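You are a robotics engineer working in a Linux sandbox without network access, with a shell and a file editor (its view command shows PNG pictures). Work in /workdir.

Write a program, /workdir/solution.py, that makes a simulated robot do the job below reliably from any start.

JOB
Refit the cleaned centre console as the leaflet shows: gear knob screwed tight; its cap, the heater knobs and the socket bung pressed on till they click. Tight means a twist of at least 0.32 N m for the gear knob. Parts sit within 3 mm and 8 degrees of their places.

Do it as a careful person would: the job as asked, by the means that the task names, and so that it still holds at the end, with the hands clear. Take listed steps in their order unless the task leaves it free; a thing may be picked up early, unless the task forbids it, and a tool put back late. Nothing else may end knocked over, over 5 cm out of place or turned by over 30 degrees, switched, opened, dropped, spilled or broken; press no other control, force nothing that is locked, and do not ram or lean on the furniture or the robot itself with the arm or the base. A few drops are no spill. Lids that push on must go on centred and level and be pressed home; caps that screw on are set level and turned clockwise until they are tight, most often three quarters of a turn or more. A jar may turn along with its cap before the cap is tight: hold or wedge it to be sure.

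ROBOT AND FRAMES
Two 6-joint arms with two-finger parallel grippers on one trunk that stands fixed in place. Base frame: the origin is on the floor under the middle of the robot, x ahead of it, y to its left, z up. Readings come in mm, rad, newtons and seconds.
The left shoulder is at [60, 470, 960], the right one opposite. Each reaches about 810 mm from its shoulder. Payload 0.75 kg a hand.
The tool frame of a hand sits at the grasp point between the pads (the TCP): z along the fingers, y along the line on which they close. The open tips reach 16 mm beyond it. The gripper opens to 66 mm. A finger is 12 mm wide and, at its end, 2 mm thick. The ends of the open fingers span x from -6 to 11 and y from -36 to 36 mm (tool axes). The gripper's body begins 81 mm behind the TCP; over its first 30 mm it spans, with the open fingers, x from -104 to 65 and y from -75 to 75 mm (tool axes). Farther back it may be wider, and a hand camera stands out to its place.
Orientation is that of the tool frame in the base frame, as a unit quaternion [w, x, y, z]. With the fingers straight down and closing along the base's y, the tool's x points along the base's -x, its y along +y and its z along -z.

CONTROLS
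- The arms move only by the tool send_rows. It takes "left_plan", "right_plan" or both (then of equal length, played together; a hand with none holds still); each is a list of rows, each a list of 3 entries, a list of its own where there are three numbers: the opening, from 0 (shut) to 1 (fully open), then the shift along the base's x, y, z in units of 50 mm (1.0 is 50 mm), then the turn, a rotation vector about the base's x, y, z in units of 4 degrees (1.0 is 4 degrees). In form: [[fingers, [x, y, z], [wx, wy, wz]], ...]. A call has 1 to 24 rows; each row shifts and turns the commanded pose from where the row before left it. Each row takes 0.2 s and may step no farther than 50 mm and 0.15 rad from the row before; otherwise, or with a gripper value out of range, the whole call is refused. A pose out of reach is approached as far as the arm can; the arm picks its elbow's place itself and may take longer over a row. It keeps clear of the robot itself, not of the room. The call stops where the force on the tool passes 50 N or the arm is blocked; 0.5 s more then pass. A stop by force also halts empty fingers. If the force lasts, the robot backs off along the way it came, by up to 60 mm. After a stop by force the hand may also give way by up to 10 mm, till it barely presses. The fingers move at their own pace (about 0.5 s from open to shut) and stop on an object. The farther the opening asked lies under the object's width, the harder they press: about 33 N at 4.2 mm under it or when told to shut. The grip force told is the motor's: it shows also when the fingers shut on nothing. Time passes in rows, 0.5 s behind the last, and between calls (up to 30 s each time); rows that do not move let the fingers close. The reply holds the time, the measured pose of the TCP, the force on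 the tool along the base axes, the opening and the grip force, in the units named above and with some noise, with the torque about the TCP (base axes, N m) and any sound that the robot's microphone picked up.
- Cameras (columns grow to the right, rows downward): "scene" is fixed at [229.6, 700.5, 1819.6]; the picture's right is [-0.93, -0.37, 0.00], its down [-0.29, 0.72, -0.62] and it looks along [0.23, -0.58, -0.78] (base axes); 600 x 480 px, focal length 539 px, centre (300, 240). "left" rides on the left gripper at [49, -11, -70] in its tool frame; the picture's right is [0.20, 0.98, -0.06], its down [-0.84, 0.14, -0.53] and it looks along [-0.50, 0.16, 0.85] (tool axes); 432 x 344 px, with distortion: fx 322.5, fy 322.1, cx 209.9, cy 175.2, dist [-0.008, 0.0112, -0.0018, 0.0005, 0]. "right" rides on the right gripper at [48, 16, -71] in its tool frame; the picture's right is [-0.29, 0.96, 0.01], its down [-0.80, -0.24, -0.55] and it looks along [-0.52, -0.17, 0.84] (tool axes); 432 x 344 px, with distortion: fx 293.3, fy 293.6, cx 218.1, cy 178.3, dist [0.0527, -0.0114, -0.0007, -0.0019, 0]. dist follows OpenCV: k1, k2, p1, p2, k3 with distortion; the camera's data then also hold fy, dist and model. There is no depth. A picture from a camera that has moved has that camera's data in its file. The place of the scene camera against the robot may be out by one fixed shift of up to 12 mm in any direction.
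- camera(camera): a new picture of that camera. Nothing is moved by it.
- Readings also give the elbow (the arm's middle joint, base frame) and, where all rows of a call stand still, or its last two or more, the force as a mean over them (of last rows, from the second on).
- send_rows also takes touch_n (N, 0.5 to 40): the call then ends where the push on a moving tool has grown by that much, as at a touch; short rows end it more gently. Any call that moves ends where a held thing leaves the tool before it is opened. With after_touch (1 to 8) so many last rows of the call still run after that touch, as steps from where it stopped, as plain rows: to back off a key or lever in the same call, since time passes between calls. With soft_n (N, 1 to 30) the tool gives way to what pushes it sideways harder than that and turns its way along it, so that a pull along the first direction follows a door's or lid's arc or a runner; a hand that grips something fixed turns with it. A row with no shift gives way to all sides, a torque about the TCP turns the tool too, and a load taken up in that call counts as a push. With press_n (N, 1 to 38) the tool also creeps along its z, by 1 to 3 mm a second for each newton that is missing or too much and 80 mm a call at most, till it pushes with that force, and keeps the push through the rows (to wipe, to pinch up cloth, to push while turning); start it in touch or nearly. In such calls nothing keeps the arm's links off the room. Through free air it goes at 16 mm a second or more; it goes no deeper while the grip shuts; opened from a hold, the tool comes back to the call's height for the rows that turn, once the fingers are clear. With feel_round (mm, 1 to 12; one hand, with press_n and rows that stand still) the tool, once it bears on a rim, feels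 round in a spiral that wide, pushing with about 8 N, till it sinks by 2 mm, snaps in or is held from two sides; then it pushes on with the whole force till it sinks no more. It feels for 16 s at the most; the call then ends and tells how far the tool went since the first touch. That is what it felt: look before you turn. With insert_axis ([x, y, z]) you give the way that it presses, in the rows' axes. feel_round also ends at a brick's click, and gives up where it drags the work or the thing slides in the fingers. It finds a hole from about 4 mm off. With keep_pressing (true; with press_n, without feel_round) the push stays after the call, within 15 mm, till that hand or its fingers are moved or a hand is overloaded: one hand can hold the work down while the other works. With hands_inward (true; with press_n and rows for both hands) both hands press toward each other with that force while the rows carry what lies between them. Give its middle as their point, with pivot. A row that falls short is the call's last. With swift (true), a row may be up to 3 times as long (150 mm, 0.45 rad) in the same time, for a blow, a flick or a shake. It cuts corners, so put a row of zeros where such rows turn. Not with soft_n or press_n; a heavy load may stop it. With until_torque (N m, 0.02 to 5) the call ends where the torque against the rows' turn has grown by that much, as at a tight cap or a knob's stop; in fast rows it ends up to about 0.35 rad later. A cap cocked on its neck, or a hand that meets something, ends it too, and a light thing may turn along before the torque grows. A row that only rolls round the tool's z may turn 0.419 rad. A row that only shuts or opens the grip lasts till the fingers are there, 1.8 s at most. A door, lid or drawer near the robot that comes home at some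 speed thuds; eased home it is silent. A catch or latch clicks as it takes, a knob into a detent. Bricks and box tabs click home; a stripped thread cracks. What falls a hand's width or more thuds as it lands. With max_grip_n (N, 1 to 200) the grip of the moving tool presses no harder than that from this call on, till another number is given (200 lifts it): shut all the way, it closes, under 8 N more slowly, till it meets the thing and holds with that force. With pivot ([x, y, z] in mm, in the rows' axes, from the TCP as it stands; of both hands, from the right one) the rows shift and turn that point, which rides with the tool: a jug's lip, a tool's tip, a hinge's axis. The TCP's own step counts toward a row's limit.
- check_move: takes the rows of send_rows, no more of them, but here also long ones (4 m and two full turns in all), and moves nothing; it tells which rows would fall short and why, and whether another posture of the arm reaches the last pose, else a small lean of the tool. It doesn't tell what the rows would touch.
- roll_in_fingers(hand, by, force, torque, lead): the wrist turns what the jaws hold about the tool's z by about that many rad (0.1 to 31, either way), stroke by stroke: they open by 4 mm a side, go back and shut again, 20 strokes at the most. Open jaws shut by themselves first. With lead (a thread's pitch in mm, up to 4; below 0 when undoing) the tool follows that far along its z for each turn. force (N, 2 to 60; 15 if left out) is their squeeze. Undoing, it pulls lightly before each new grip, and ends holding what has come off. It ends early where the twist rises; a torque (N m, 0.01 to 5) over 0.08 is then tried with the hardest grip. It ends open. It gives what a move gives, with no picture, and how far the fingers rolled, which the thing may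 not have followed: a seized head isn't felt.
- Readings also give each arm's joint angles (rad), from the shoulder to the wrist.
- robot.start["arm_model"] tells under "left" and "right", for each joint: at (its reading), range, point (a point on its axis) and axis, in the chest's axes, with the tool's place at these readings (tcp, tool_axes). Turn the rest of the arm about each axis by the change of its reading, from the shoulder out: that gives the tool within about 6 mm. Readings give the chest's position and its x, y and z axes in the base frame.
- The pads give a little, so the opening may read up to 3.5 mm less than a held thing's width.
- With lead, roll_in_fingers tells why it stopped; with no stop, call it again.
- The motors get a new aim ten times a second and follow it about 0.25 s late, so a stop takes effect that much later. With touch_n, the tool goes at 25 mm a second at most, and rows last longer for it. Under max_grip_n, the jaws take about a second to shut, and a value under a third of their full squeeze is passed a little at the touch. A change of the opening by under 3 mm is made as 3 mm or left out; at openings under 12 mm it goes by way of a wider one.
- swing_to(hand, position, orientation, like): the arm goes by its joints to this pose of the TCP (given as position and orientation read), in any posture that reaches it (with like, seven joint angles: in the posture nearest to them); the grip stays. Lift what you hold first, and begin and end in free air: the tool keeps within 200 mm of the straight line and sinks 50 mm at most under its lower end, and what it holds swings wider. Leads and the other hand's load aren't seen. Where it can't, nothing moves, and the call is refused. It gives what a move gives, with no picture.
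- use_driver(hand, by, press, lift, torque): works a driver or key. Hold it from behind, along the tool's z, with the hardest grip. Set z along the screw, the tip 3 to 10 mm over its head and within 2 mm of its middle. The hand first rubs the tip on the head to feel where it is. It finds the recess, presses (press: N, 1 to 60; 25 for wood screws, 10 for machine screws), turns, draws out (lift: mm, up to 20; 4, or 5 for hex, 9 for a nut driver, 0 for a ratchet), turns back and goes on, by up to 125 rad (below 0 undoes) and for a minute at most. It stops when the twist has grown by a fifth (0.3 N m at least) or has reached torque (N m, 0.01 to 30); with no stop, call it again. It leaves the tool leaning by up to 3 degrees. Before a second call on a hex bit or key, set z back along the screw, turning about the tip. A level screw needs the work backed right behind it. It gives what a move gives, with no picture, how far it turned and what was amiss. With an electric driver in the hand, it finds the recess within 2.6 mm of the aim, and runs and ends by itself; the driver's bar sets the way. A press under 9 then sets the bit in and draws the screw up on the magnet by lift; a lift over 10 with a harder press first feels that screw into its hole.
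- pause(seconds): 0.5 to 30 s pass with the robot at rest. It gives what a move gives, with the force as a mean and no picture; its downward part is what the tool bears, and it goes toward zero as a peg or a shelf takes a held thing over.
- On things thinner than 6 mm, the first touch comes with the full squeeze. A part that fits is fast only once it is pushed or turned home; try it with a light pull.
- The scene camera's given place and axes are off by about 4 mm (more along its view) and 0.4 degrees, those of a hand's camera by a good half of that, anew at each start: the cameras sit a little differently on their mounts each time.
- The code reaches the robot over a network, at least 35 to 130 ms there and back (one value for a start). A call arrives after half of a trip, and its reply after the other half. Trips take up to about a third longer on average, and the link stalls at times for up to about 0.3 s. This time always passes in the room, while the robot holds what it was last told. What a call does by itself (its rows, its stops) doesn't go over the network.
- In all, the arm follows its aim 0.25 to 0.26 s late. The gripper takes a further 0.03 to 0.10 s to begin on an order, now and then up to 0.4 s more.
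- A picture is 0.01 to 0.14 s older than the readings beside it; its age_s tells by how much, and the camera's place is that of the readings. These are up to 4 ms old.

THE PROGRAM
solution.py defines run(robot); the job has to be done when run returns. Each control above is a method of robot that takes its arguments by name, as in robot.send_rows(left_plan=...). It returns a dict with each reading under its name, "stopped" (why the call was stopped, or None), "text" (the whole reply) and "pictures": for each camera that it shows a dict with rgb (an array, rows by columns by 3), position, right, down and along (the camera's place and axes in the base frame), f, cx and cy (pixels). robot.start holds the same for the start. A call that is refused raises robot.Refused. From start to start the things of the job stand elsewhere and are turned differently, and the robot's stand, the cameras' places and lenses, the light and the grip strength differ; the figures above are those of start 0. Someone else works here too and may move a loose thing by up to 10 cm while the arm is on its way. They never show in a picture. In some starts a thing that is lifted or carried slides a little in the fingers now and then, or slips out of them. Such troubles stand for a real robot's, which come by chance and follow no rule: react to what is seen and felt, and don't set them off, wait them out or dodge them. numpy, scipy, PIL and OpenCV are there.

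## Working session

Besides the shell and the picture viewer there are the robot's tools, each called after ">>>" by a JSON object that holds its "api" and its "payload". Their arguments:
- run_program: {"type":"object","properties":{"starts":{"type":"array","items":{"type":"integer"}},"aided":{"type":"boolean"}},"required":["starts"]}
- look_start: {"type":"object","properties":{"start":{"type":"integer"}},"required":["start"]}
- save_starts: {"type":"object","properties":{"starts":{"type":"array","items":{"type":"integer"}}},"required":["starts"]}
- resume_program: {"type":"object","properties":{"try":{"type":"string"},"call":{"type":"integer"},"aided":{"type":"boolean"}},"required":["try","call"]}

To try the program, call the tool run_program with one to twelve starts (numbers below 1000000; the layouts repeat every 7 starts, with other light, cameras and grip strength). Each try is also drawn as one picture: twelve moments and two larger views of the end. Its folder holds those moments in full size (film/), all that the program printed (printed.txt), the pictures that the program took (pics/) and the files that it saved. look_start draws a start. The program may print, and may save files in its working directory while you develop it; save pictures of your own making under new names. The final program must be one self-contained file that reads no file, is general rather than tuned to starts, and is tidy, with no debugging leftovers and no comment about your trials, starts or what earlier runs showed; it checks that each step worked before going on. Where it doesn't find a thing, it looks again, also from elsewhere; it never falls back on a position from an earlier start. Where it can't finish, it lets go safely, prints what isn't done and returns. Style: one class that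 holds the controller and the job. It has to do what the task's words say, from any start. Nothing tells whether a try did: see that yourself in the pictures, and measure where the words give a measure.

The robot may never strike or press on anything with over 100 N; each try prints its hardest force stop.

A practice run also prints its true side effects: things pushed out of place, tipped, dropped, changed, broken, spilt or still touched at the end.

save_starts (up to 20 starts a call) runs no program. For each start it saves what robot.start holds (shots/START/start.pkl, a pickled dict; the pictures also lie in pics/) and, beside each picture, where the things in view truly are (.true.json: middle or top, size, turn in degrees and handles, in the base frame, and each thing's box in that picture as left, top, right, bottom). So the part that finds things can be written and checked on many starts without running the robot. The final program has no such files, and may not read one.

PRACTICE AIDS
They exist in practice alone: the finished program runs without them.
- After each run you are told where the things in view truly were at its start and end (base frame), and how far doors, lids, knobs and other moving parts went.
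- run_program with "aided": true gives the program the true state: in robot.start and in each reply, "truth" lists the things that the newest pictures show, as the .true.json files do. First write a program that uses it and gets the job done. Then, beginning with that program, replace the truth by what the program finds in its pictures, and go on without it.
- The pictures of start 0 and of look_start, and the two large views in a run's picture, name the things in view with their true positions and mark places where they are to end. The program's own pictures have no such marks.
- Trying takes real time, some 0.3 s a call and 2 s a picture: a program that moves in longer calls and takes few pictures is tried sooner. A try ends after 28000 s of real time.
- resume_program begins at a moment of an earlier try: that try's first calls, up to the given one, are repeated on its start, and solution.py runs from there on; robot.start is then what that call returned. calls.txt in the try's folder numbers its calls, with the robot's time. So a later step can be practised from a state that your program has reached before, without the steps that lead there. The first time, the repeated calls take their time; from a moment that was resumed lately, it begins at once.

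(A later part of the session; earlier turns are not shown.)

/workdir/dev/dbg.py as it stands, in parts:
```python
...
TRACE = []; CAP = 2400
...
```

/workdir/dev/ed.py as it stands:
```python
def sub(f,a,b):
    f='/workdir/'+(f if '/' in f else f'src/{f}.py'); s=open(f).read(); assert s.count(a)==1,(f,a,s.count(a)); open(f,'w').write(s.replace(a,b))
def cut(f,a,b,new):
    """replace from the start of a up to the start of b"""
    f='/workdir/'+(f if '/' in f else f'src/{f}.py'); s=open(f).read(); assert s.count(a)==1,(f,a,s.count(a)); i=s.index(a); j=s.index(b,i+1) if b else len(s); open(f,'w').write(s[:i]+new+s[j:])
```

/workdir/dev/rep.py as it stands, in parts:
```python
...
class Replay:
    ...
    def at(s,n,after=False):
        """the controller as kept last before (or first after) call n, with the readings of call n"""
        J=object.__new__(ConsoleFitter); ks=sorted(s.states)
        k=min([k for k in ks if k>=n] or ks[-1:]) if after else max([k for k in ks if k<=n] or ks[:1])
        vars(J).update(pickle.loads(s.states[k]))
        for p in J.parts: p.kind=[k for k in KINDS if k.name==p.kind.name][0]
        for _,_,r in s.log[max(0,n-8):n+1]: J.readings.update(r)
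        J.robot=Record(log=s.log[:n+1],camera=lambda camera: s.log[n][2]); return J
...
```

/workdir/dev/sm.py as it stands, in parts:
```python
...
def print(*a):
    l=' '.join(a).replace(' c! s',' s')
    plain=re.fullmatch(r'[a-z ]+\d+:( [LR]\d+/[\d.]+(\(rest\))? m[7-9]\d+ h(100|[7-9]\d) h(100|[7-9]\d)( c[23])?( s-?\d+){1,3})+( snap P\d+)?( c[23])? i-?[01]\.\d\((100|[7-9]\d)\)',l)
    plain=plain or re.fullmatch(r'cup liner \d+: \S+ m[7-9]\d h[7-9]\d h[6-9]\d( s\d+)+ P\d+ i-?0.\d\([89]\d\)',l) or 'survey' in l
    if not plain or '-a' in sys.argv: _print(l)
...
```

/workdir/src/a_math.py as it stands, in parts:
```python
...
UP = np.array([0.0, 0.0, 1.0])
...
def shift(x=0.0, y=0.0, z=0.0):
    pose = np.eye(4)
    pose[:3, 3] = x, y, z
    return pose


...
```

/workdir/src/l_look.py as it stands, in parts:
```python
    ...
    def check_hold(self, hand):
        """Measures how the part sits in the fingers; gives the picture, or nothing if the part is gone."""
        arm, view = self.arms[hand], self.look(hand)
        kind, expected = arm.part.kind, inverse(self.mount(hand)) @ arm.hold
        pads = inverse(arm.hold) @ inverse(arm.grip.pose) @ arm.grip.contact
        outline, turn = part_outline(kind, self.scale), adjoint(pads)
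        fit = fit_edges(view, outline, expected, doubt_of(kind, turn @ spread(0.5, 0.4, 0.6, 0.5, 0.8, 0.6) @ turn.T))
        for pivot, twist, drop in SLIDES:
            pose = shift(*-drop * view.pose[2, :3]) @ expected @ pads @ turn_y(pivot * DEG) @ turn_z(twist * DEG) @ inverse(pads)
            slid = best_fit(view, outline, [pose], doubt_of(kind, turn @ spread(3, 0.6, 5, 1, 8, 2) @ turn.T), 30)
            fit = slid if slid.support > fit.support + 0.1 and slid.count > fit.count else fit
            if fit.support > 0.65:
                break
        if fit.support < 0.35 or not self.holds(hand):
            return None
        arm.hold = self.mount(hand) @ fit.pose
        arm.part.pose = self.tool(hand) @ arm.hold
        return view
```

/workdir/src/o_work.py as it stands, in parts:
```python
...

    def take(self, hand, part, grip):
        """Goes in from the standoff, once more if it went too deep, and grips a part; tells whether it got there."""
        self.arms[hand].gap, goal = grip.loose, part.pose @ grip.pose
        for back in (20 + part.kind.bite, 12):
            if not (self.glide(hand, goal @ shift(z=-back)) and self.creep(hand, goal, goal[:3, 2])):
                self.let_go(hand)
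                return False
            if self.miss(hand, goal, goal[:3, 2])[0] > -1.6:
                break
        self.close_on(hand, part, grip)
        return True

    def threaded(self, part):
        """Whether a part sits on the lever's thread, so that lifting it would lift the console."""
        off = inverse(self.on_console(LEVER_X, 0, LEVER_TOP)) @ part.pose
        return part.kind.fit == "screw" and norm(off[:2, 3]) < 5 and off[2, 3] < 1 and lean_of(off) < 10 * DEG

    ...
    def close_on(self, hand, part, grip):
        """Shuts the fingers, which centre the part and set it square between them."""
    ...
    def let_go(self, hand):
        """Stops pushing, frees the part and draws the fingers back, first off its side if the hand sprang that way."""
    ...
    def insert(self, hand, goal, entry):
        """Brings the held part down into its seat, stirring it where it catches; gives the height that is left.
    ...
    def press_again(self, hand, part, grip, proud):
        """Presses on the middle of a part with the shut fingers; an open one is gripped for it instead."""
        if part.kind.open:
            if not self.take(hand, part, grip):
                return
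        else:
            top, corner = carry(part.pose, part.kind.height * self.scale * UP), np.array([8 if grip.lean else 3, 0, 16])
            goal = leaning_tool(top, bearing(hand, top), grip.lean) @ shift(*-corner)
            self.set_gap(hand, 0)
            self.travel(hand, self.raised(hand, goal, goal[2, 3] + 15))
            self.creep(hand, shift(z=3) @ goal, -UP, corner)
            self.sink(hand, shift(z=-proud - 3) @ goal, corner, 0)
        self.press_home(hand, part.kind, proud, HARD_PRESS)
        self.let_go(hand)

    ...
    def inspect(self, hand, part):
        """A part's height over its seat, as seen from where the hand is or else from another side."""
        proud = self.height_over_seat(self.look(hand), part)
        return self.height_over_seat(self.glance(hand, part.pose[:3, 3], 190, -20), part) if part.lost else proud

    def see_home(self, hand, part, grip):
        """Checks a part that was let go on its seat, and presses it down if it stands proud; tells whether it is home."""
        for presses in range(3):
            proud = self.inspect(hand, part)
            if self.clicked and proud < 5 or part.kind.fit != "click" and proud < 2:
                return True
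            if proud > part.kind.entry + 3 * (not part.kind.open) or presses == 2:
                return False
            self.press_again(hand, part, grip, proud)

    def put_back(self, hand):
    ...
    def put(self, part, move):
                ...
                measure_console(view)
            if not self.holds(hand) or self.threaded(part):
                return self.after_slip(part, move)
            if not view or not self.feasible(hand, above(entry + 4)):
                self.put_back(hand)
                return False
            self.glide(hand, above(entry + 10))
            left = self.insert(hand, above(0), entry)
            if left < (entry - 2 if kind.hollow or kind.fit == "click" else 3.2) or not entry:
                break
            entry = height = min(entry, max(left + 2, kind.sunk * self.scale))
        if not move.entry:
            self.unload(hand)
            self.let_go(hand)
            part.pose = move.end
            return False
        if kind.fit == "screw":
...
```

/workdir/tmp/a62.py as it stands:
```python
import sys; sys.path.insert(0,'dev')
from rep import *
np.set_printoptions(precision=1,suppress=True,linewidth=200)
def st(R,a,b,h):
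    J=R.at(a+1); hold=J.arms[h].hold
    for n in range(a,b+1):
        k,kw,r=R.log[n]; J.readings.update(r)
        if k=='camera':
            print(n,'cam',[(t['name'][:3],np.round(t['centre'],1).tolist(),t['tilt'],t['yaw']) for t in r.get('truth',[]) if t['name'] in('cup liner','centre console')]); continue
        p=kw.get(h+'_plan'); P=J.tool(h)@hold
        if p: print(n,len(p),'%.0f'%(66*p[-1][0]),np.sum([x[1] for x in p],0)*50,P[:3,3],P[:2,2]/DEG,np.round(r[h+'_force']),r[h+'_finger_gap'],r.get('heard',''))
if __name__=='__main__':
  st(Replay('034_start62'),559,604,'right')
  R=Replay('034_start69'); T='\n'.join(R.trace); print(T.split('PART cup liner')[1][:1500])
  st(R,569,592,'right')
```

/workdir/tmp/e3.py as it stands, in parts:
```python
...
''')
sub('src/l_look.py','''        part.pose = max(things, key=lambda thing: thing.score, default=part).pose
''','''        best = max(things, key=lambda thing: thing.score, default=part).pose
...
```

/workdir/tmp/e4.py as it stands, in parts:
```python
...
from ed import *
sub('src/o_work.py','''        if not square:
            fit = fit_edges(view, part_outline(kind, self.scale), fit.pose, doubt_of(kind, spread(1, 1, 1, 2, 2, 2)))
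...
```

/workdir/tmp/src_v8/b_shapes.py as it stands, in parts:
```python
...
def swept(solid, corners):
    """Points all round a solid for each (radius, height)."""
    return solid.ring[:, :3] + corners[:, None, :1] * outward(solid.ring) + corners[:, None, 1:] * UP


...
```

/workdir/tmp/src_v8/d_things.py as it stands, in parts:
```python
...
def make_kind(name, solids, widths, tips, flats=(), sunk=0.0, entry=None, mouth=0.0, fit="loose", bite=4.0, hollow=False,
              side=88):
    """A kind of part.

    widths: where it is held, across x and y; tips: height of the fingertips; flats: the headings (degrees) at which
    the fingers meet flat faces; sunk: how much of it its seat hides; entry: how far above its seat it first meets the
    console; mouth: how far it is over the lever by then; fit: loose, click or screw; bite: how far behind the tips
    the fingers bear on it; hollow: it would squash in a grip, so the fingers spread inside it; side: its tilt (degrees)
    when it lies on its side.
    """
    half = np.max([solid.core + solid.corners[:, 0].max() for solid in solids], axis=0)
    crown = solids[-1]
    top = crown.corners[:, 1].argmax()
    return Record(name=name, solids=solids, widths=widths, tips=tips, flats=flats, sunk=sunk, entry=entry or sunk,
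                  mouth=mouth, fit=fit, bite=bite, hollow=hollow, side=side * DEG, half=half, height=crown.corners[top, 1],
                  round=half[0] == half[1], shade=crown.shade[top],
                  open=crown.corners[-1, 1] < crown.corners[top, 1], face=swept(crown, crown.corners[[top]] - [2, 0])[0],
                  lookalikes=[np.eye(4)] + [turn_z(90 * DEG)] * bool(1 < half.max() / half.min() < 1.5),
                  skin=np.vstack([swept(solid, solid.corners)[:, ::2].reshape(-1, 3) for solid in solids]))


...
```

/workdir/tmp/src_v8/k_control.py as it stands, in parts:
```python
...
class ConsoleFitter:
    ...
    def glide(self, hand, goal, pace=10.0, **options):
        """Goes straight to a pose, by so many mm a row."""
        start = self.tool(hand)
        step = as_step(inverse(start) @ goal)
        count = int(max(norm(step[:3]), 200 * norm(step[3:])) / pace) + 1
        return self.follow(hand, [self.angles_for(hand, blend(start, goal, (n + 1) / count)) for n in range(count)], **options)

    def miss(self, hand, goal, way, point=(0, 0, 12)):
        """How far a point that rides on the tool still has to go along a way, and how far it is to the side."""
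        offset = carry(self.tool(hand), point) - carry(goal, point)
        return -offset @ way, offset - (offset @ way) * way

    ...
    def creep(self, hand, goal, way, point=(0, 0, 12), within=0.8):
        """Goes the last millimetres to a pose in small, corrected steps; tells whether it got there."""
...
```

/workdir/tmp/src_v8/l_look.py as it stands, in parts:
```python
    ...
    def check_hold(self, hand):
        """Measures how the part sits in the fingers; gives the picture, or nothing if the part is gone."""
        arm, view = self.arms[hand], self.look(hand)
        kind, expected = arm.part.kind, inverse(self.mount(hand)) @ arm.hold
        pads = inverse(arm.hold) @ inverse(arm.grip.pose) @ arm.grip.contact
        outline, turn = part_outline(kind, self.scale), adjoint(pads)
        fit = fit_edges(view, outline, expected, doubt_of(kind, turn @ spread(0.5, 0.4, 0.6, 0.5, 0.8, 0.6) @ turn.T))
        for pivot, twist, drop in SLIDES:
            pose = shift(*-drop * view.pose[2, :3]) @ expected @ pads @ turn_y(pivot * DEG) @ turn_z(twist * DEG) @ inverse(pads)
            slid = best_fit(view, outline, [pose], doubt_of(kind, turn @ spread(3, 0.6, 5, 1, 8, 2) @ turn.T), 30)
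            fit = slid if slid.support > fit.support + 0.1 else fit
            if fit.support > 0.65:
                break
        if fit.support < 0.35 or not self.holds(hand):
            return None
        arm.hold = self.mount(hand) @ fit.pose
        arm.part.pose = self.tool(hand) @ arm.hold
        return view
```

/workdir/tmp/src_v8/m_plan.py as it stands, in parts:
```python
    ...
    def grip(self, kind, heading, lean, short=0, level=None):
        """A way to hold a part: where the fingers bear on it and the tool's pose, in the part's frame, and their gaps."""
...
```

View /workdir/a.png

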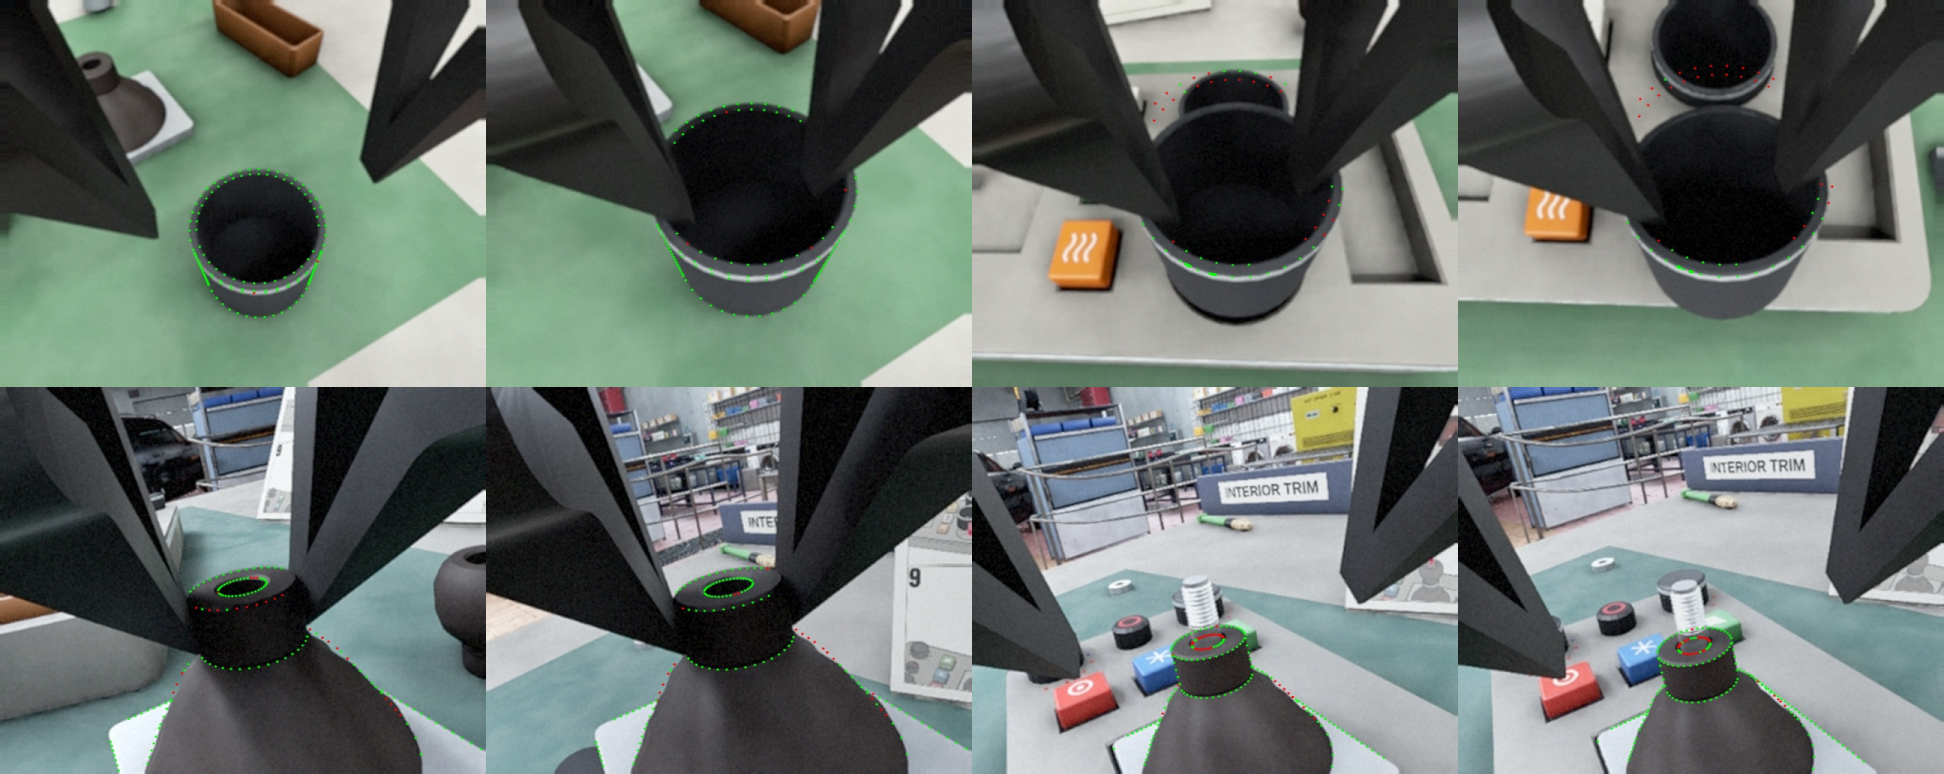

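```bash
cd /workdir; cat > tmp/a98.py <<'E'
import sys; sys.path[:0]=['dev','tmp']
from a62 import *
import re,os,collections
from multiprocessing import Pool
def go(f):
    R=Replay(f); out=[]
    for l in R.trace:
        m=re.match(r'\s+hold (\d+) True \[([^\]]*)\]',l)
        if m and np.abs(np.array(m[2].split(),float)).max()>4:
            n=int(m[1]); J=R.at(n-1); J.robot.camera=lambda camera: R.log[n][2]; J.robot.log=R.log[:n+1]; h=R.log[n][1]['camera']
            S.TRACE.clear(); J.check_hold(h); t=S.TRACE[-1]
            out.append('%s %d %s\n     old %s %s\n     new %s %s'%(f,n,J.arms[h].part.name,m[2],l.split('TRUE-est')[-1][-28:],t.split('[')[1].split(']')[0],t.split('TRUE-est')[-1][-28:]))
    return out
fs=sorted(f for f in os.listdir('runs') if f[:3] in('034','035','036','038','043'))
with Pool(8) as P: res=sum(P.map(go,fs),[])
num=lambda s: np.array(s.split('[')[0].split()[1:7],float)
print(len(res)); print('\n'.join(r for r in res if np.abs(num(r.split('\n')[1])-num(r.split('\n')[2])).max()>1.5))
E
python - <<'E'
import sys; sys.path.insert(0,'dev')
from ed import *
sub('src/l_look.py','fit = slid if slid.support > fit.support + 0.1 else fit','fit = slid if slid.support > fit.support + 0.1 and slid.count > fit.count else fit')
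E
python dev/build.py dev/dbg.py; python tmp/a98.py; python dev/sm.py $(cd runs; ls -d 03[14568]_* 043_*) 2>&1 | grep -E '^(gaiter|coin|collar|[a-z]+ switch|cup)' | grep -E ' i[2-9]' | cut -c1-200
```

```text
21
034_start60 373 socket bung
     old -0.6 -0.2  0.3 -0.2  5.1 -0.  .69 seen 0.85 gap 22.8/22.2 
     new -4.7 -0.2  1.9 -0.6 -1.3 -0.1 .50 seen 0.85 gap 22.8/22.2 
035_start74 372 socket bung
     old -0.5  0.   0.9  0.2  4.5  0.  .69 seen 0.85 gap 22.6/22.3 
     new -3.   0.   1.8 -0.1 -1.  -0.  .70 seen 0.85 gap 22.6/22.3 
038_start102 427 socket bung
     old -0.9 -0.   0.3  0.1  4.2  8.  .65 seen 0.84 gap 22.7/22.3 
     new -1.3  0.1  0.9 -0.3 -0.6 -0.  .76 seen 0.91 gap 22.7/22.3 
038_start95 411 socket bung
     old  0.3  0.1  0.7 -0.   6.8  0.  .70 seen 0.84 gap 22.5/22.3 
     new  0.1  0.2  0.6 -0.   0.1  0.  .33 seen 0.83 gap 22.5/22.3 
043_start113 555 cup liner
     old  -0.3   0.    5.    0.  -18.9   0.   [-7.7 -4.3 -6.8] tilt 0
     new -0.   0.   0.  -0.   0.1  0.   [-1.4 -0.6 -0.5] tilt 0
gaiter 685: R36/2.6 m91 h76 h75 s37 s4 P41 i2.3(79)/t4 P42 i2.5(83)/t4 <804 6 (right): F 50 N (the readings are from after the sto None> P1 iinf(82)@812/t4 L28/1.6 m79/t4 h74/t4 h89 s-0 i-0.3(80)
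```

```bash
cd /workdir && cat > tmp/e5.py <<'E'
import sys; sys.path.insert(0,'dev')
from ed import *
cut('src/o_work.py','    def take(self, hand, part, grip):','    def threaded(','''    def take(self, hand, part, grip):
        """Goes in from the standoff and grips a part; tells whether it got there, neither short nor too deep."""
        self.arms[hand].gap, goal = grip.loose, part.pose @ grip.pose
        there = self.glide(hand, goal @ shift(z=-20 - part.kind.bite)) and self.creep(hand, goal, goal[:3, 2])
        if there and self.miss(hand, goal, -UP)[0] > -1.8:
            self.close_on(hand, part, grip)
            return True
        self.let_go(hand)
        return False

''')
sub('src/o_work.py','''        """Checks a part that was let go on its seat, and presses it down if it stands proud; tells whether it is home."""
        for presses in range(3):
            proud = self.inspect(hand, part)
            if self.clicked and proud < 5 or part.kind.fit != "click" and proud < 2:
                return True
            if proud > part.kind.entry + 3 * (not part.kind.open) or presses == 2:
                return False
            self.press_again(hand, part, grip, proud)
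''','''        """Checks a part that was let go on its seat, and presses a push fit that stands proud; tells whether it is home."""
        kind = part.kind
        presses = 2 if kind.hollow or kind.fit == "click" else 0
        while True:
            proud = self.inspect(hand, part)
            if self.clicked and proud < 5 or kind.fit != "click" and proud < 2:
                return True
            if proud > kind.entry + 3 * (not kind.hollow) or not presses:
                return False
            self.press_again(hand, part, grip, proud)
            presses -= 1
''')
sub('src/o_work.py','''an open one is gripped for it instead."""
        if part.kind.open:''','''a hollow one is gripped for it instead."""
        if part.kind.hollow:''')
sub('src/o_work.py','else 3.2) or not entry','else 2.7) or not entry')
sub('src/d_things.py','''                  round=half[0] == half[1], shade=crown.shade[top],
                  open=crown.corners[-1, 1] < crown.corners[top, 1], face=swept(crown, crown.corners[[top]] - [2, 0])[0],
''','''                  round=half[0] == half[1], shade=crown.shade[top], face=swept(crown, crown.corners[[top]] - [2, 0])[0],
''')
E
python tmp/e5.py; grep -n '\.open' src/*.py dev/dbg.py dev/sm.py; python dev/build.py dev/dbg.py; python dev/sm.py $(cd runs; ls -d 03[4568]_* 043_*) 2>&1 | grep -E '^gear' | grep -E ' s[3-9] screw' | cut -c1-160
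```

```text
(no output)
```

>>> {"api": "run_program", "payload": {"starts": [114,115,116,117,118,119,120,121,122,123,124,125], "aided": true}}

```text
start 114: the program ran to its end; ended at 1454 s after 1193 calls; force stops 0; side effects: none; picture: runs/044_start114/film.png
truly, at the start (base frame, mm): centre console middle [585.0, -60.0, 803.0], turned -88.0 degrees; red switch middle [415.0, 225.0, 755.0], turned -99.0 degrees; blue switch middle [363.0, 32.0, 755.0], turned -50.0 degrees; white switch middle [478.0, 332.0, 755.0], turned -52.0 degrees; orange switch middle [317.0, 90.0, 755.0], turned -109.0 degrees; yellow switch middle [420.0, 319.0, 755.0], turned -87.0 degrees; green switch middle [308.0, 242.0, 755.0], turned -79.0 degrees; cup liner middle [477.0, -387.0, 766.0], turned -85.0 degrees; cup liner middle [543.0, -533.0, 766.0], turned -80.0 degrees; coin holder middle [662.0, -494.0, 756.0], turned -74.0 degrees; gear gaiter middle [602.0, -405.0, 769.0], turned -73.0 degrees; gaiter collar middle [681.0, 296.0, 746.0], turned -103.0 degrees; gear knob middle [743.0, -303.0, 765.0], turned -68.0 degrees; knob cap middle [673.0, -346.0, 749.0], turned -90.0 degrees; heater knob middle [556.0, 239.0, 751.0], turned -44.0 degrees; heater knob middle [474.0, 240.0, 751.0], turned -80.0 degrees
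truly, at the end (base frame, mm): centre console middle [592.0, -62.0, 803.0], turned -88.0 degrees; red switch middle [543.0, 55.0, 787.0], turned -87.0 degrees; blue switch middle [587.0, 56.0, 787.0], turned -88.0 degrees; white switch middle [631.0, 58.0, 787.0], turned -88.0 degrees; orange switch middle [549.0, -108.0, 787.0], turned -88.0 degrees; yellow switch middle [593.0, -106.0, 787.0], turned -88.0 degrees; green switch middle [637.0, -104.0, 787.0], turned -88.0 degrees; cup liner middle [636.0, -172.0, 776.0], turned 5.0 degrees; cup liner middle [555.0, -174.0, 776.0], turned -35.0 degrees; coin holder middle [599.0, -241.0, 786.0], turned -88.0 degrees; gear gaiter middle [590.0, -24.0, 811.0], turned -88.0 degrees; gaiter collar middle [590.0, -25.0, 844.0], turned -89.0 degrees; gear knob middle [590.0, -25.0, 874.0], turned -171.0 degrees; knob cap middle [590.0, -25.0, 901.0], turned -106.0 degrees; heater knob middle [532.0, 114.0, 799.0], turned -59.0 degrees; heater knob middle [638.0, 118.0, 799.0], turned 6.0 degrees
real 1845s

start 115: the program ran to its end; ended at 1787 s after 1303 calls; force stops 1, the hardest at 50 N; side effects: none; picture: runs/044_start115/film.png
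truly, at the start (base frame, mm): centre console middle [522.0, -181.0, 791.0], turned -97.0 degrees; red switch middle [495.0, 214.0, 748.0], turned -105.0 degrees; blue switch middle [420.0, 96.0, 748.0], turned -105.0 degrees; green switch middle [418.0, 150.0, 748.0], turned -90.0 degrees; orange switch middle [513.0, 100.0, 748.0], turned -92.0 degrees; yellow switch middle [481.0, 318.0, 748.0], turned -94.0 degrees; white switch middle [617.0, 313.0, 748.0], turned -129.0 degrees; cup liner middle [369.0, -329.0, 758.0], turned -71.0 degrees; cup liner middle [361.0, -419.0, 758.0], turned -81.0 degrees; coin holder middle [512.0, -556.0, 749.0], turned -101.0 degrees; gear gaiter middle [470.0, -457.0, 761.0], turned -87.0 degrees; gaiter collar middle [740.0, 256.0, 740.0], turned -99.0 degrees; gear knob middle [625.0, -442.0, 757.0], turned -112.0 degrees; knob cap middle [726.0, -423.0, 742.0], turned -79.0 degrees; heater knob middle [550.0, 194.0, 745.0], turned -93.0 degrees; heater knob middle [550.0, 248.0, 745.0], turned -77.0 degrees
truly, at the end (base frame, mm): centre console middle [509.0, -188.0, 791.0], turned -97.0 degrees; red switch middle [482.0, -78.0, 777.0], turned -97.0 degrees; blue switch middle [522.0, -83.0, 777.0], turned -97.0 degrees; orange switch middle [465.0, -222.0, 777.0], turned -97.0 degrees; yellow switch middle [504.0, -227.0, 777.0], turned -97.0 degrees; white switch middle [543.0, -232.0, 777.0], turned -97.0 degrees; cup liner middle [462.0, -281.0, 767.0], turned -71.0 degrees; cup liner middle [533.0, -290.0, 767.0], turned -66.0 degrees; coin holder middle [491.0, -347.0, 776.0], turned -97.0 degrees; gear gaiter middle [513.0, -154.0, 798.0], turned -97.0 degrees; gaiter collar middle [513.0, -155.0, 828.0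], turned -99.0 degrees; gear knob middle [513.0, -155.0, 855.0], turned 156.0 degrees; knob cap middle [513.0, -155.0, 878.0], turned -47.0 degrees; heater knob middle [575.0, -35.0, 788.0], turned 169.0 degrees; heater knob middle [481.0, -24.0, 788.0], turned -167.0 degrees; socket bung middle [528.0, -30.0, 777.0], turned -114.0 degrees
real 2034s

start 116: the program ran to its end; ended at 1518 s after 1197 calls; force stops 0; side effects: none; picture: runs/044_start116/film.png
truly, at the start (base frame, mm): centre console middle [521.0, -13.0, 800.0], turned -101.0 degrees; red switch middle [483.0, 301.0, 755.0], turned -80.0 degrees; blue switch middle [365.0, 231.0, 755.0], turned -118.0 degrees; green switch middle [384.0, 312.0, 755.0], turned -123.0 degrees; orange switch middle [415.0, 217.0, 755.0], turned -96.0 degrees; white switch middle [503.0, 344.0, 755.0], turned -81.0 degrees; yellow switch middle [414.0, 414.0, 755.0], turned -79.0 degrees; cup liner middle [493.0, -314.0, 766.0], turned -74.0 degrees; cup liner middle [506.0, -438.0, 766.0], turned -46.0 degrees; coin holder middle [619.0, -435.0, 756.0], turned -90.0 degrees; gear gaiter middle [587.0, -311.0, 769.0], turned -81.0 degrees; gaiter collar middle [647.0, 392.0, 747.0], turned -94.0 degrees; gear knob middle [686.0, -283.0, 765.0], turned -115.0 degrees; knob cap middle [675.0, -363.0, 750.0], turned -101.0 degrees; heater knob middle [678.0, 161.0, 752.0], turned -48.0 degrees; heater knob middle [586.0, 262.0, 752.0], turned -66.0 degrees
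truly, at the end (base frame, mm): centre console middle [522.0, -14.0, 800.0], turned -101.0 degrees; red switch middle [502.0, 100.0, 785.0], turned -101.0 degrees; blue switch middle [542.0, 93.0, 785.0], turned -101.0 degrees; green switch middle [582.0, 84.0, 785.0], turned -101.0 degrees; orange switch middle [474.0, -47.0, 785.0], turned -101.0 degrees; white switch middle [514.0, -54.0, 785.0], turned -101.0 degrees; yellow switch middle [554.0, -61.0, 785.0], turned -101.0 degrees; cup liner middle [538.0, -121.0, 775.0], turned -59.0 degrees; cup liner middle [466.0, -107.0, 775.0], turned -15.0 degrees; coin holder middle [490.0, -175.0, 784.0], turned -101.0 degrees; gear gaiter middle [528.0, 20.0, 806.0], turned -101.0 degrees; gaiter collar middle [528.0, 19.0, 837.0], turned -94.0 degrees; gear knob middle [528.0, 19.0, 864.0], turned 74.0 degrees; knob cap middle [528.0, 19.0, 889.0], turned -116.0 degrees; heater knob middle [601.0, 136.0, 796.0], turned -93.0 degrees; heater knob middle [506.0, 155.0, 796.0], turned -81.0 degrees
real 1861s

start 117: the program ran to its end; ended at 1343 s after 1080 calls; force stops 0; side effects: none; picture: runs/044_start117/film.png
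truly, at the start (base frame, mm): centre console middle [497.0, -20.0, 805.0], turned -91.0 degrees; red switch middle [423.0, 317.0, 761.0], turned -93.0 degrees; blue switch middle [360.0, 195.0, 761.0], turned -85.0 degrees; green switch middle [377.0, 373.0, 761.0], turned -73.0 degrees; orange switch middle [449.0, 256.0, 761.0], turned -83.0 degrees; yellow switch middle [384.0, 453.0, 761.0], turned -110.0 degrees; cup liner middle [435.0, -297.0, 771.0], turned -97.0 degrees; cup liner middle [437.0, -403.0, 771.0], turned -79.0 degrees; coin holder middle [589.0, -416.0, 762.0], turned -103.0 degrees; gear gaiter middle [558.0, -323.0, 774.0], turned -76.0 degrees; gaiter collar middle [619.0, 451.0, 753.0], turned -57.0 degrees; gear knob middle [665.0, -291.0, 770.0], turned -88.0 degrees; knob cap middle [733.0, -366.0, 755.0], turned -99.0 degrees; heater knob middle [541.0, 326.0, 758.0], turned -88.0 degrees; heater knob middle [541.0, 407.0, 758.0], turned -66.0 degrees; socket bung middle [639.0, 228.0, 763.0], turned -64.0 degrees
truly, at the end (base frame, mm): centre console middle [501.0, -19.0, 805.0], turned -91.0 degrees; red switch middle [463.0, 90.0, 791.0], turned -91.0 degrees; blue switch middle [503.0, 89.0, 791.0], turned -91.0 degrees; green switch middle [544.0, 88.0, 791.0], turned -91.0 degrees; orange switch middle [460.0, -59.0, 791.0], turned -91.0 degrees; white switch middle [500.0, -60.0, 791.0], turned -91.0 degrees; yellow switch middle [541.0, -60.0, 791.0], turned -91.0 degrees; cup liner middle [462.0, -120.0, 780.0], turned -82.0 degrees; cup liner middle [535.0, -122.0, 780.0], turned -50.0 degrees; coin holder middle [497.0, -184.0, 790.0], turned -91.0 degrees; gear gaiter middle [502.0, 15.0, 812.0], turned -91.0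 degrees; gaiter collar middle [501.0, 15.0, 843.0], turned -148.0 degrees; gear knob middle [502.0, 15.0, 870.0], turned -120.0 degrees; knob cap middle [502.0, 15.0, 895.0], turned -53.0 degrees; heater knob middle [553.0, 143.0, 802.0], turned -111.0 degrees; heater knob middle [456.0, 145.0, 802.0], turned -97.0 degrees
real 1596s

start 118: the program ran to its end; ended at 1491 s after 1179 calls; force stops 0; side effects: none; picture: runs/044_start118/film.png
truly, at the start (base frame, mm): centre console middle [533.0, -30.0, 785.0], turned -69.0 degrees; red switch middle [468.0, 206.0, 742.0], turned -73.0 degrees; blue switch middle [380.0, 196.0, 742.0], turned -72.0 degrees; green switch middle [403.0, 279.0, 742.0], turned -90.0 degrees; orange switch middle [320.0, 217.0, 742.0], turned -73.0 degrees; white switch middle [280.0, 336.0, 742.0], turned -113.0 degrees; yellow switch middle [332.0, 343.0, 742.0], turned -44.0 degrees; cup liner middle [410.0, -238.0, 753.0], turned -56.0 degrees; cup liner middle [479.0, -333.0, 753.0], turned -49.0 degrees; coin holder middle [572.0, -411.0, 743.0], turned -46.0 degrees; gear gaiter middle [572.0, -288.0, 755.0], turned -58.0 degrees; gaiter collar middle [668.0, 382.0, 735.0], turned -70.0 degrees; gear knob middle [675.0, -252.0, 752.0], turned -99.0 degrees; knob cap middle [744.0, -391.0, 737.0], turned -107.0 degrees; heater knob middle [523.0, 309.0, 740.0], turned -83.0 degrees; heater knob middle [570.0, 346.0, 740.0], turned -102.0 degrees
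truly, at the end (base frame, mm): centre console middle [535.0, -30.0, 785.0], turned -69.0 degrees; blue switch middle [498.0, 68.0, 771.0], turned -69.0 degrees; green switch middle [534.0, 81.0, 771.0], turned -69.0 degrees; orange switch middle [513.0, -80.0, 771.0], turned -69.0 degrees; white switch middle [549.0, -66.0, 771.0], turned -69.0 degrees; yellow switch middle [585.0, -53.0, 771.0], turned -69.0 degrees; cup liner middle [602.0, -109.0, 761.0], turned -136.0 degrees; cup liner middle [537.0, -135.0, 761.0], turned -35.0 degrees; coin holder middle [592.0, -177.0, 770.0], turned -69.0 degrees; gear gaiter middle [523.0, 1.0, 792.0], turned -69.0 degrees; gaiter collar middle [523.0, 0.0, 822.0], turned -70.0 degrees; gear knob middle [524.0, 0.0, 848.0], turned 72.0 degrees; knob cap middle [524.0, 0.0, 871.0], turned -62.0 degrees; heater knob middle [523.0, 133.0, 782.0], turned -98.0 degrees; socket bung middle [480.0, 116.0, 771.0], turned -129.0 degrees
real 1880s

start 119: the program ran to its end; ended at 1588 s after 1236 calls; force stops 0; side effects: none; picture: runs/044_start119/film.png
truly, at the start (base frame, mm): centre console middle [547.0, -70.0, 805.0], turned -80.0 degrees; red switch middle [545.0, 271.0, 755.0], turned -105.0 degrees; blue switch middle [446.0, 196.0, 755.0], turned -82.0 degrees; yellow switch middle [451.0, 373.0, 755.0], turned -102.0 degrees; orange switch middle [515.0, 212.0, 755.0], turned -132.0 degrees; green switch middle [519.0, 332.0, 755.0], turned -91.0 degrees; white switch middle [487.0, 259.0, 755.0], turned -85.0 degrees; cup liner middle [488.0, -359.0, 767.0], turned -78.0 degrees; cup liner middle [411.0, -478.0, 767.0], turned -82.0 degrees; coin holder middle [538.0, -497.0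, 757.0], turned -74.0 degrees; gear gaiter middle [605.0, -371.0, 771.0], turned -100.0 degrees; gaiter collar middle [746.0, 319.0, 747.0], turned -89.0 degrees; gear knob middle [731.0, -341.0, 766.0], turned -93.0 degrees; knob cap middle [705.0, -502.0, 749.0], turned -100.0 degrees; heater knob middle [642.0, 216.0, 752.0], turned -97.0 degrees; heater knob middle [620.0, 314.0, 752.0], turned -83.0 degrees
truly, at the end (base frame, mm): centre console middle [554.0, -65.0, 805.0], turned -80.0 degrees; red switch middle [489.0, 46.0, 789.0], turned -80.0 degrees; blue switch middle [533.0, 54.0, 789.0], turned -80.0 degrees; yellow switch middle [578.0, 62.0, 789.0], turned -80.0 degrees; orange switch middle [517.0, -117.0, 789.0], turned -80.0 degrees; green switch middle [562.0, -109.0, 789.0], turned -80.0 degrees; white switch middle [606.0, -102.0, 789.0], turned -80.0 degrees; cup liner middle [532.0, -184.0, 777.0], turned -62.0 degrees; cup liner middle [613.0, -169.0, 777.0], turned 9.0 degrees; coin holder middle [585.0, -245.0, 788.0], turned -80.0 degrees; gear gaiter middle [548.0, -27.0, 813.0], turned -80.0 degrees; gaiter collar middle [548.0, -28.0, 847.0], turned -118.0 degrees; gear knob middle [547.0, -28.0, 877.0], turned -177.0 degrees; knob cap middle [547.0, -28.0, 904.0], turned -41.0 degrees; heater knob middle [575.0, 123.0, 801.0], turned -112.0 degrees; heater knob middle [469.0, 104.0, 801.0], turned -113.0 degrees
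real 1886s

start 120: the program ran to its end; ended at 629 s after 454 calls; force stops 0; side effects: none; picture: runs/044_start120/film.png
truly, at the start (base frame, mm): centre console middle [504.0, -127.0, 789.0], turned -76.0 degrees; red switch middle [351.0, 226.0, 743.0], turned -100.0 degrees; blue switch middle [277.0, 12.0, 743.0], turned -88.0 degrees; yellow switch middle [360.0, 342.0, 743.0], turned -91.0 degrees; orange switch middle [253.0, 59.0, 743.0], turned -126.0 degrees; green switch middle [316.0, 84.0, 743.0], turned -124.0 degrees; white switch middle [307.0, 281.0, 743.0], turned -97.0 degrees; cup liner middle [373.0, -375.0, 754.0], turned -84.0 degrees; cup liner middle [423.0, -473.0, 754.0], turned -51.0 degrees; coin holder middle [608.0, -530.0, 744.0], turned -64.0 degrees; gear gaiter middle [548.0, -406.0, 757.0], turned -70.0 degrees; gaiter collar middle [599.0, 325.0, 735.0], turned -51.0 degrees; gear knob middle [723.0, -258.0, 753.0], turned -103.0 degrees; knob cap middle [722.0, -393.0, 738.0], turned -93.0 degrees; heater knob middle [429.0, 133.0, 740.0], turned -87.0 degrees; heater knob middle [446.0, 207.0, 740.0], turned -114.0 degrees
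truly, at the end (base frame, mm): centre console middle [504.0, -127.0, 789.0], turned -76.0 degrees; red switch middle [438.0, -30.0, 774.0], turned -77.0 degrees; orange switch middle [253.0, 59.0, 743.0], turned -126.0 degrees; green switch middle [229.0, 123.0, 743.0], turned -126.0 degrees; cup liner middle [373.0, -375.0, 754.0], turned -84.0 degrees; cup liner middle [423.0, -473.0, 754.0], turned -51.0 degrees; coin holder middle [608.0, -530.0, 744.0], turned -64.0 degrees; gear gaiter middle [548.0, -406.0, 757.0], turned -70.0 degrees; gaiter collar middle [599.0, 325.0, 735.0], turned -51.0 degrees; gear knob middle [723.0, -258.0, 753.0], turned -103.0 degrees; knob cap middle [722.0, -393.0, 738.0], turned -93.0 degrees
Stopped because the green switch would not go home. Not fitted: green switch, orange switch, socket bung, heater knob, heater knob, cup liner, cup liner, coin holder, gaiter, collar, gear knob, knob cap.
real 495s

start 121: the program ran to its end; ended at 1441 s after 1152 calls; force stops 0; side effects: none; picture: runs/044_start121/film.png
truly, at the start (base frame, mm): centre console middle [584.0, -61.0, 803.0], turned -88.0 degrees; red switch middle [415.0, 225.0, 755.0], turned -100.0 degrees; blue switch middle [364.0, 31.0, 755.0], turned -50.0 degrees; white switch middle [478.0, 332.0, 755.0], turned -52.0 degrees; orange switch middle [317.0, 90.0, 755.0], turned -109.0 degrees; yellow switch middle [420.0, 319.0, 755.0], turned -87.0 degrees; green switch middle [309.0, 242.0, 755.0], turned -79.0 degrees; cup liner middle [477.0, -387.0, 766.0], turned -85.0 degrees; cup liner middle [543.0, -533.0, 766.0], turned -80.0 degrees; coin holder middle [662.0, -495.0, 756.0], turned -74.0 degrees; gear gaiter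 middle [602.0, -405.0, 769.0], turned -73.0 degrees; gaiter collar middle [681.0, 296.0, 746.0], turned -103.0 degrees; gear knob middle [743.0, -304.0, 765.0], turned -68.0 degrees; knob cap middle [673.0, -346.0, 749.0], turned -90.0 degrees; heater knob middle [557.0, 239.0, 751.0], turned -44.0 degrees; heater knob middle [475.0, 240.0, 751.0], turned -80.0 degrees
truly, at the end (base frame, mm): centre console middle [585.0, -61.0, 803.0], turned -88.0 degrees; red switch middle [537.0, 56.0, 787.0], turned -88.0 degrees; blue switch middle [581.0, 57.0, 787.0], turned -88.0 degrees; white switch middle [625.0, 59.0, 787.0], turned -88.0 degrees; orange switch middle [543.0, -107.0, 787.0], turned -88.0 degrees; yellow switch middle [587.0, -105.0, 787.0], turned -88.0 degrees; green switch middle [631.0, -103.0, 787.0], turned -88.0 degrees; cup liner middle [629.0, -170.0, 776.0], turned 6.0 degrees; cup liner middle [549.0, -174.0, 776.0], turned -36.0 degrees; coin holder middle [592.0, -240.0, 786.0], turned -88.0 degrees; gear gaiter middle [584.0, -23.0, 811.0], turned -88.0 degrees; gaiter collar middle [584.0, -24.0, 844.0], turned -87.0 degrees; gear knob middle [583.0, -24.0, 874.0], turned -177.0 degrees; knob cap middle [583.0, -24.0, 901.0], turned -106.0 degrees; heater knob middle [525.0, 115.0, 799.0], turned -95.0 degrees; socket bung middle [578.0, 117.0, 787.0], turned -103.0 degrees
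real 1849s

start 122: the program ran to its end; ended at 1706 s after 1316 calls; force stops 0; side effects: none; picture: runs/044_start122/film.png
truly, at the start (base frame, mm): centre console middle [522.0, -181.0, 791.0], turned -97.0 degrees; red switch middle [495.0, 214.0, 748.0], turned -105.0 degrees; blue switch middle [420.0, 96.0, 748.0], turned -105.0 degrees; green switch middle [418.0, 150.0, 748.0], turned -90.0 degrees; orange switch middle [513.0, 101.0, 748.0], turned -92.0 degrees; yellow switch middle [481.0, 318.0, 748.0], turned -94.0 degrees; white switch middle [617.0, 313.0, 748.0], turned -129.0 degrees; cup liner middle [369.0, -329.0, 758.0], turned -71.0 degrees; cup liner middle [361.0, -418.0, 758.0], turned -81.0 degrees; coin holder middle [512.0, -556.0, 749.0], turned -101.0 degrees; gear gaiter middle [470.0, -457.0, 761.0], turned -87.0 degrees; gaiter collar middle [740.0, 256.0, 740.0], turned -99.0 degrees; gear knob middle [625.0, -442.0, 757.0], turned -112.0 degrees; knob cap middle [726.0, -423.0, 742.0], turned -79.0 degrees; heater knob middle [550.0, 194.0, 745.0], turned -93.0 degrees; heater knob middle [550.0, 248.0, 745.0], turned -77.0 degrees
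truly, at the end (base frame, mm): centre console middle [497.0, -189.0, 791.0], turned -101.0 degrees; red switch middle [479.0, -77.0, 777.0], turned -102.0 degrees; blue switch middle [518.0, -85.0, 777.0], turned -101.0 degrees; green switch middle [557.0, -93.0, 777.0], turned -101.0 degrees; orange switch middle [451.0, -220.0, 777.0], turned -101.0 degrees; yellow switch middle [489.0, -228.0, 777.0], turned -102.0 degrees; white switch middle [528.0, -236.0, 777.0], turned -101.0 degrees; cup liner middle [443.0, -279.0, 767.0], turned -76.0 degrees; cup liner middle [513.0, -293.0, 767.0], turned -71.0 degrees; coin holder middle [467.0, -346.0, 776.0], turned -101.0 degrees; gear gaiter middle [504.0, -156.0, 798.0], turned -101.0 degrees; gaiter collar middle [503.0, -157.0, 828.0], turned -103.0 degrees; gear knob middle [504.0, -157.0, 855.0], turned 147.0 degrees; knob cap middle [504.0, -157.0, 878.0], turned -38.0 degrees; heater knob middle [482.0, -24.0, 788.0], turned -157.0 degrees; heater knob middle [575.0, -42.0, 788.0], turned -156.0 degrees
real 1929s

start 123: the program ran to its end; ended at 1517 s after 1228 calls; force stops 0; side effects: none; picture: runs/044_start123/film.png
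truly, at the start (base frame, mm): centre console middle [521.0, -13.0, 800.0], turned -101.0 degrees; red switch middle [483.0, 301.0, 755.0], turned -80.0 degrees; blue switch middle [365.0, 231.0, 755.0], turned -118.0 degrees; green switch middle [384.0, 312.0, 755.0], turned -123.0 degrees; orange switch middle [415.0, 217.0, 755.0], turned -96.0 degrees; white switch middle [503.0, 344.0, 755.0], turned -81.0 degrees; yellow switch middle [414.0, 414.0, 755.0], turned -79.0 degrees; cup liner middle [493.0, -314.0, 766.0], turned -74.0 degrees; cup liner middle [506.0, -438.0, 766.0], turned -46.0 degrees; coin holder middle [619.0, -435.0, 756.0], turned -90.0 degrees; gear gaiter middle [587.0, -311.0, 769.0], turned -81.0 degrees; gaiter collar middle [647.0, 392.0, 747.0], turned -94.0 degrees; gear knob middle [686.0, -283.0, 765.0], turned -115.0 degrees; knob cap middle [675.0, -363.0, 750.0], turned -101.0 degrees; heater knob middle [678.0, 161.0, 752.0], turned -48.0 degrees; heater knob middle [586.0, 262.0, 752.0], turned -66.0 degrees
truly, at the end (base frame, mm): centre console middle [522.0, -13.0, 800.0], turned -101.0 degrees; red switch middle [503.0, 102.0, 785.0], turned -101.0 degrees; blue switch middle [542.0, 94.0, 785.0], turned -101.0 degrees; green switch middle [582.0, 86.0, 785.0], turned -101.0 degrees; orange switch middle [475.0, -45.0, 785.0], turned -101.0 degrees; white switch middle [514.0, -52.0, 785.0], turned -101.0 degrees; yellow switch middle [554.0, -60.0, 785.0], turned -101.0 degrees; cup liner middle [539.0, -120.0, 775.0], turned -60.0 degrees; cup liner middle [467.0, -105.0, 775.0], turned -15.0 degrees; coin holder middle [491.0, -174.0, 784.0], turned -101.0 degrees; gear gaiter middle [529.0, 21.0, 806.0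], turned -101.0 degrees; gaiter collar middle [528.0, 20.0, 837.0], turned -80.0 degrees; gear knob middle [529.0, 20.0, 864.0], turned 73.0 degrees; knob cap middle [529.0, 20.0, 889.0], turned -116.0 degrees; heater knob middle [506.0, 156.0, 796.0], turned -137.0 degrees; heater knob middle [601.0, 138.0, 796.0], turned -81.0 degrees
real 1860s

start 124: the program ran to its end; ended at 1323 s after 1080 calls; force stops 0; side effects: none; picture: runs/044_start124/film.png
truly, at the start (base frame, mm): centre console middle [497.0, -20.0, 805.0], turned -91.0 degrees; red switch middle [423.0, 317.0, 761.0], turned -93.0 degrees; blue switch middle [360.0, 195.0, 761.0], turned -85.0 degrees; green switch middle [377.0, 373.0, 761.0], turned -73.0 degrees; orange switch middle [449.0, 256.0, 761.0], turned -83.0 degrees; white switch middle [461.0, 412.0, 761.0], turned -102.0 degrees; yellow switch middle [384.0, 453.0, 761.0], turned -110.0 degrees; cup liner middle [435.0, -297.0, 771.0], turned -97.0 degrees; cup liner middle [437.0, -403.0, 771.0], turned -79.0 degrees; coin holder middle [589.0, -416.0, 762.0], turned -103.0 degrees; gear gaiter middle [558.0, -323.0, 774.0], turned -76.0 degrees; gaiter collar middle [618.0, 451.0, 753.0], turned -57.0 degrees; gear knob middle [665.0, -291.0, 770.0], turned -88.0 degrees; knob cap middle [733.0, -366.0, 755.0], turned -99.0 degrees; heater knob middle [541.0, 326.0, 758.0], turned -88.0 degrees; heater knob middle [541.0, 407.0, 758.0], turned -66.0 degrees
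truly, at the end (base frame, mm): centre console middle [496.0, -21.0, 805.0], turned -91.0 degrees; red switch middle [458.0, 89.0, 791.0], turned -91.0 degrees; blue switch middle [498.0, 88.0, 791.0], turned -91.0 degrees; green switch middle [539.0, 87.0, 791.0], turned -91.0 degrees; orange switch middle [456.0, -60.0, 791.0], turned -91.0 degrees; white switch middle [496.0, -61.0, 791.0], turned -91.0 degrees; yellow switch middle [537.0, -62.0, 791.0], turned -91.0 degrees; cup liner middle [458.0, -123.0, 780.0], turned -81.0 degrees; cup liner middle [532.0, -123.0, 780.0], turned -49.0 degrees; coin holder middle [495.0, -185.0, 790.0], turned -91.0 degrees; gear gaiter middle [497.0, 14.0, 812.0], turned -91.0 degrees; gaiter collar middle [497.0, 13.0, 843.0], turned -147.0 degrees; gear knob middle [497.0, 13.0, 870.0], turned -118.0 degrees; knob cap middle [497.0, 13.0, 895.0], turned -53.0 degrees; heater knob middle [450.0, 143.0, 802.0], turned -103.0 degrees; heater knob middle [547.0, 142.0, 802.0], turned -96.0 degrees
real 1585s

start 125: the program ran to its end; ended at 1488 s after 1207 calls; force stops 0; side effects: none; picture: runs/044_start125/film.png
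truly, at the start (base frame, mm): centre console middle [533.0, -30.0, 785.0], turned -69.0 degrees; red switch middle [468.0, 206.0, 742.0], turned -73.0 degrees; blue switch middle [380.0, 196.0, 742.0], turned -72.0 degrees; green switch middle [403.0, 279.0, 742.0], turned -90.0 degrees; orange switch middle [320.0, 217.0, 742.0], turned -73.0 degrees; white switch middle [280.0, 336.0, 742.0], turned -113.0 degrees; yellow switch middle [332.0, 343.0, 742.0], turned -44.0 degrees; cup liner middle [410.0, -238.0, 753.0], turned -56.0 degrees; cup liner middle [479.0, -333.0, 753.0], turned -49.0 degrees; coin holder middle [572.0, -411.0, 743.0], turned -46.0 degrees; gear gaiter middle [572.0, -288.0, 755.0], turned -58.0 degrees; gaiter collar middle [668.0, 382.0, 735.0], turned -70.0 degrees; gear knob middle [675.0, -252.0, 752.0], turned -99.0 degrees; knob cap middle [744.0, -391.0, 737.0], turned -107.0 degrees; heater knob middle [523.0, 309.0, 740.0], turned -83.0 degrees; heater knob middle [570.0, 346.0, 740.0], turned -102.0 degrees
truly, at the end (base frame, mm): centre console middle [533.0, -32.0, 785.0], turned -69.0 degrees; green switch middle [531.0, 80.0, 771.0], turned -69.0 degrees; orange switch middle [511.0, -82.0, 771.0], turned -69.0 degrees; white switch middle [547.0, -68.0, 771.0], turned -69.0 degrees; yellow switch middle [583.0, -54.0, 771.0], turned -69.0 degrees; cup liner middle [601.0, -110.0, 761.0], turned -135.0 degrees; cup liner middle [535.0, -136.0, 762.0], turned -35.0 degrees; coin holder middle [591.0, -179.0, 770.0], turned -69.0 degrees; gear gaiter middle [521.0, -1.0, 792.0], turned -69.0 degrees; gaiter collar middle [521.0, -1.0, 822.0], turned -70.0 degrees; gear knob middle [521.0, -1.0, 848.0], turned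 76.0 degrees; knob cap middle [521.0, -1.0, 871.0], turned -63.0 degrees; heater knob middle [519.0, 131.0, 782.0], turned -98.0 degrees
real 1837s
```

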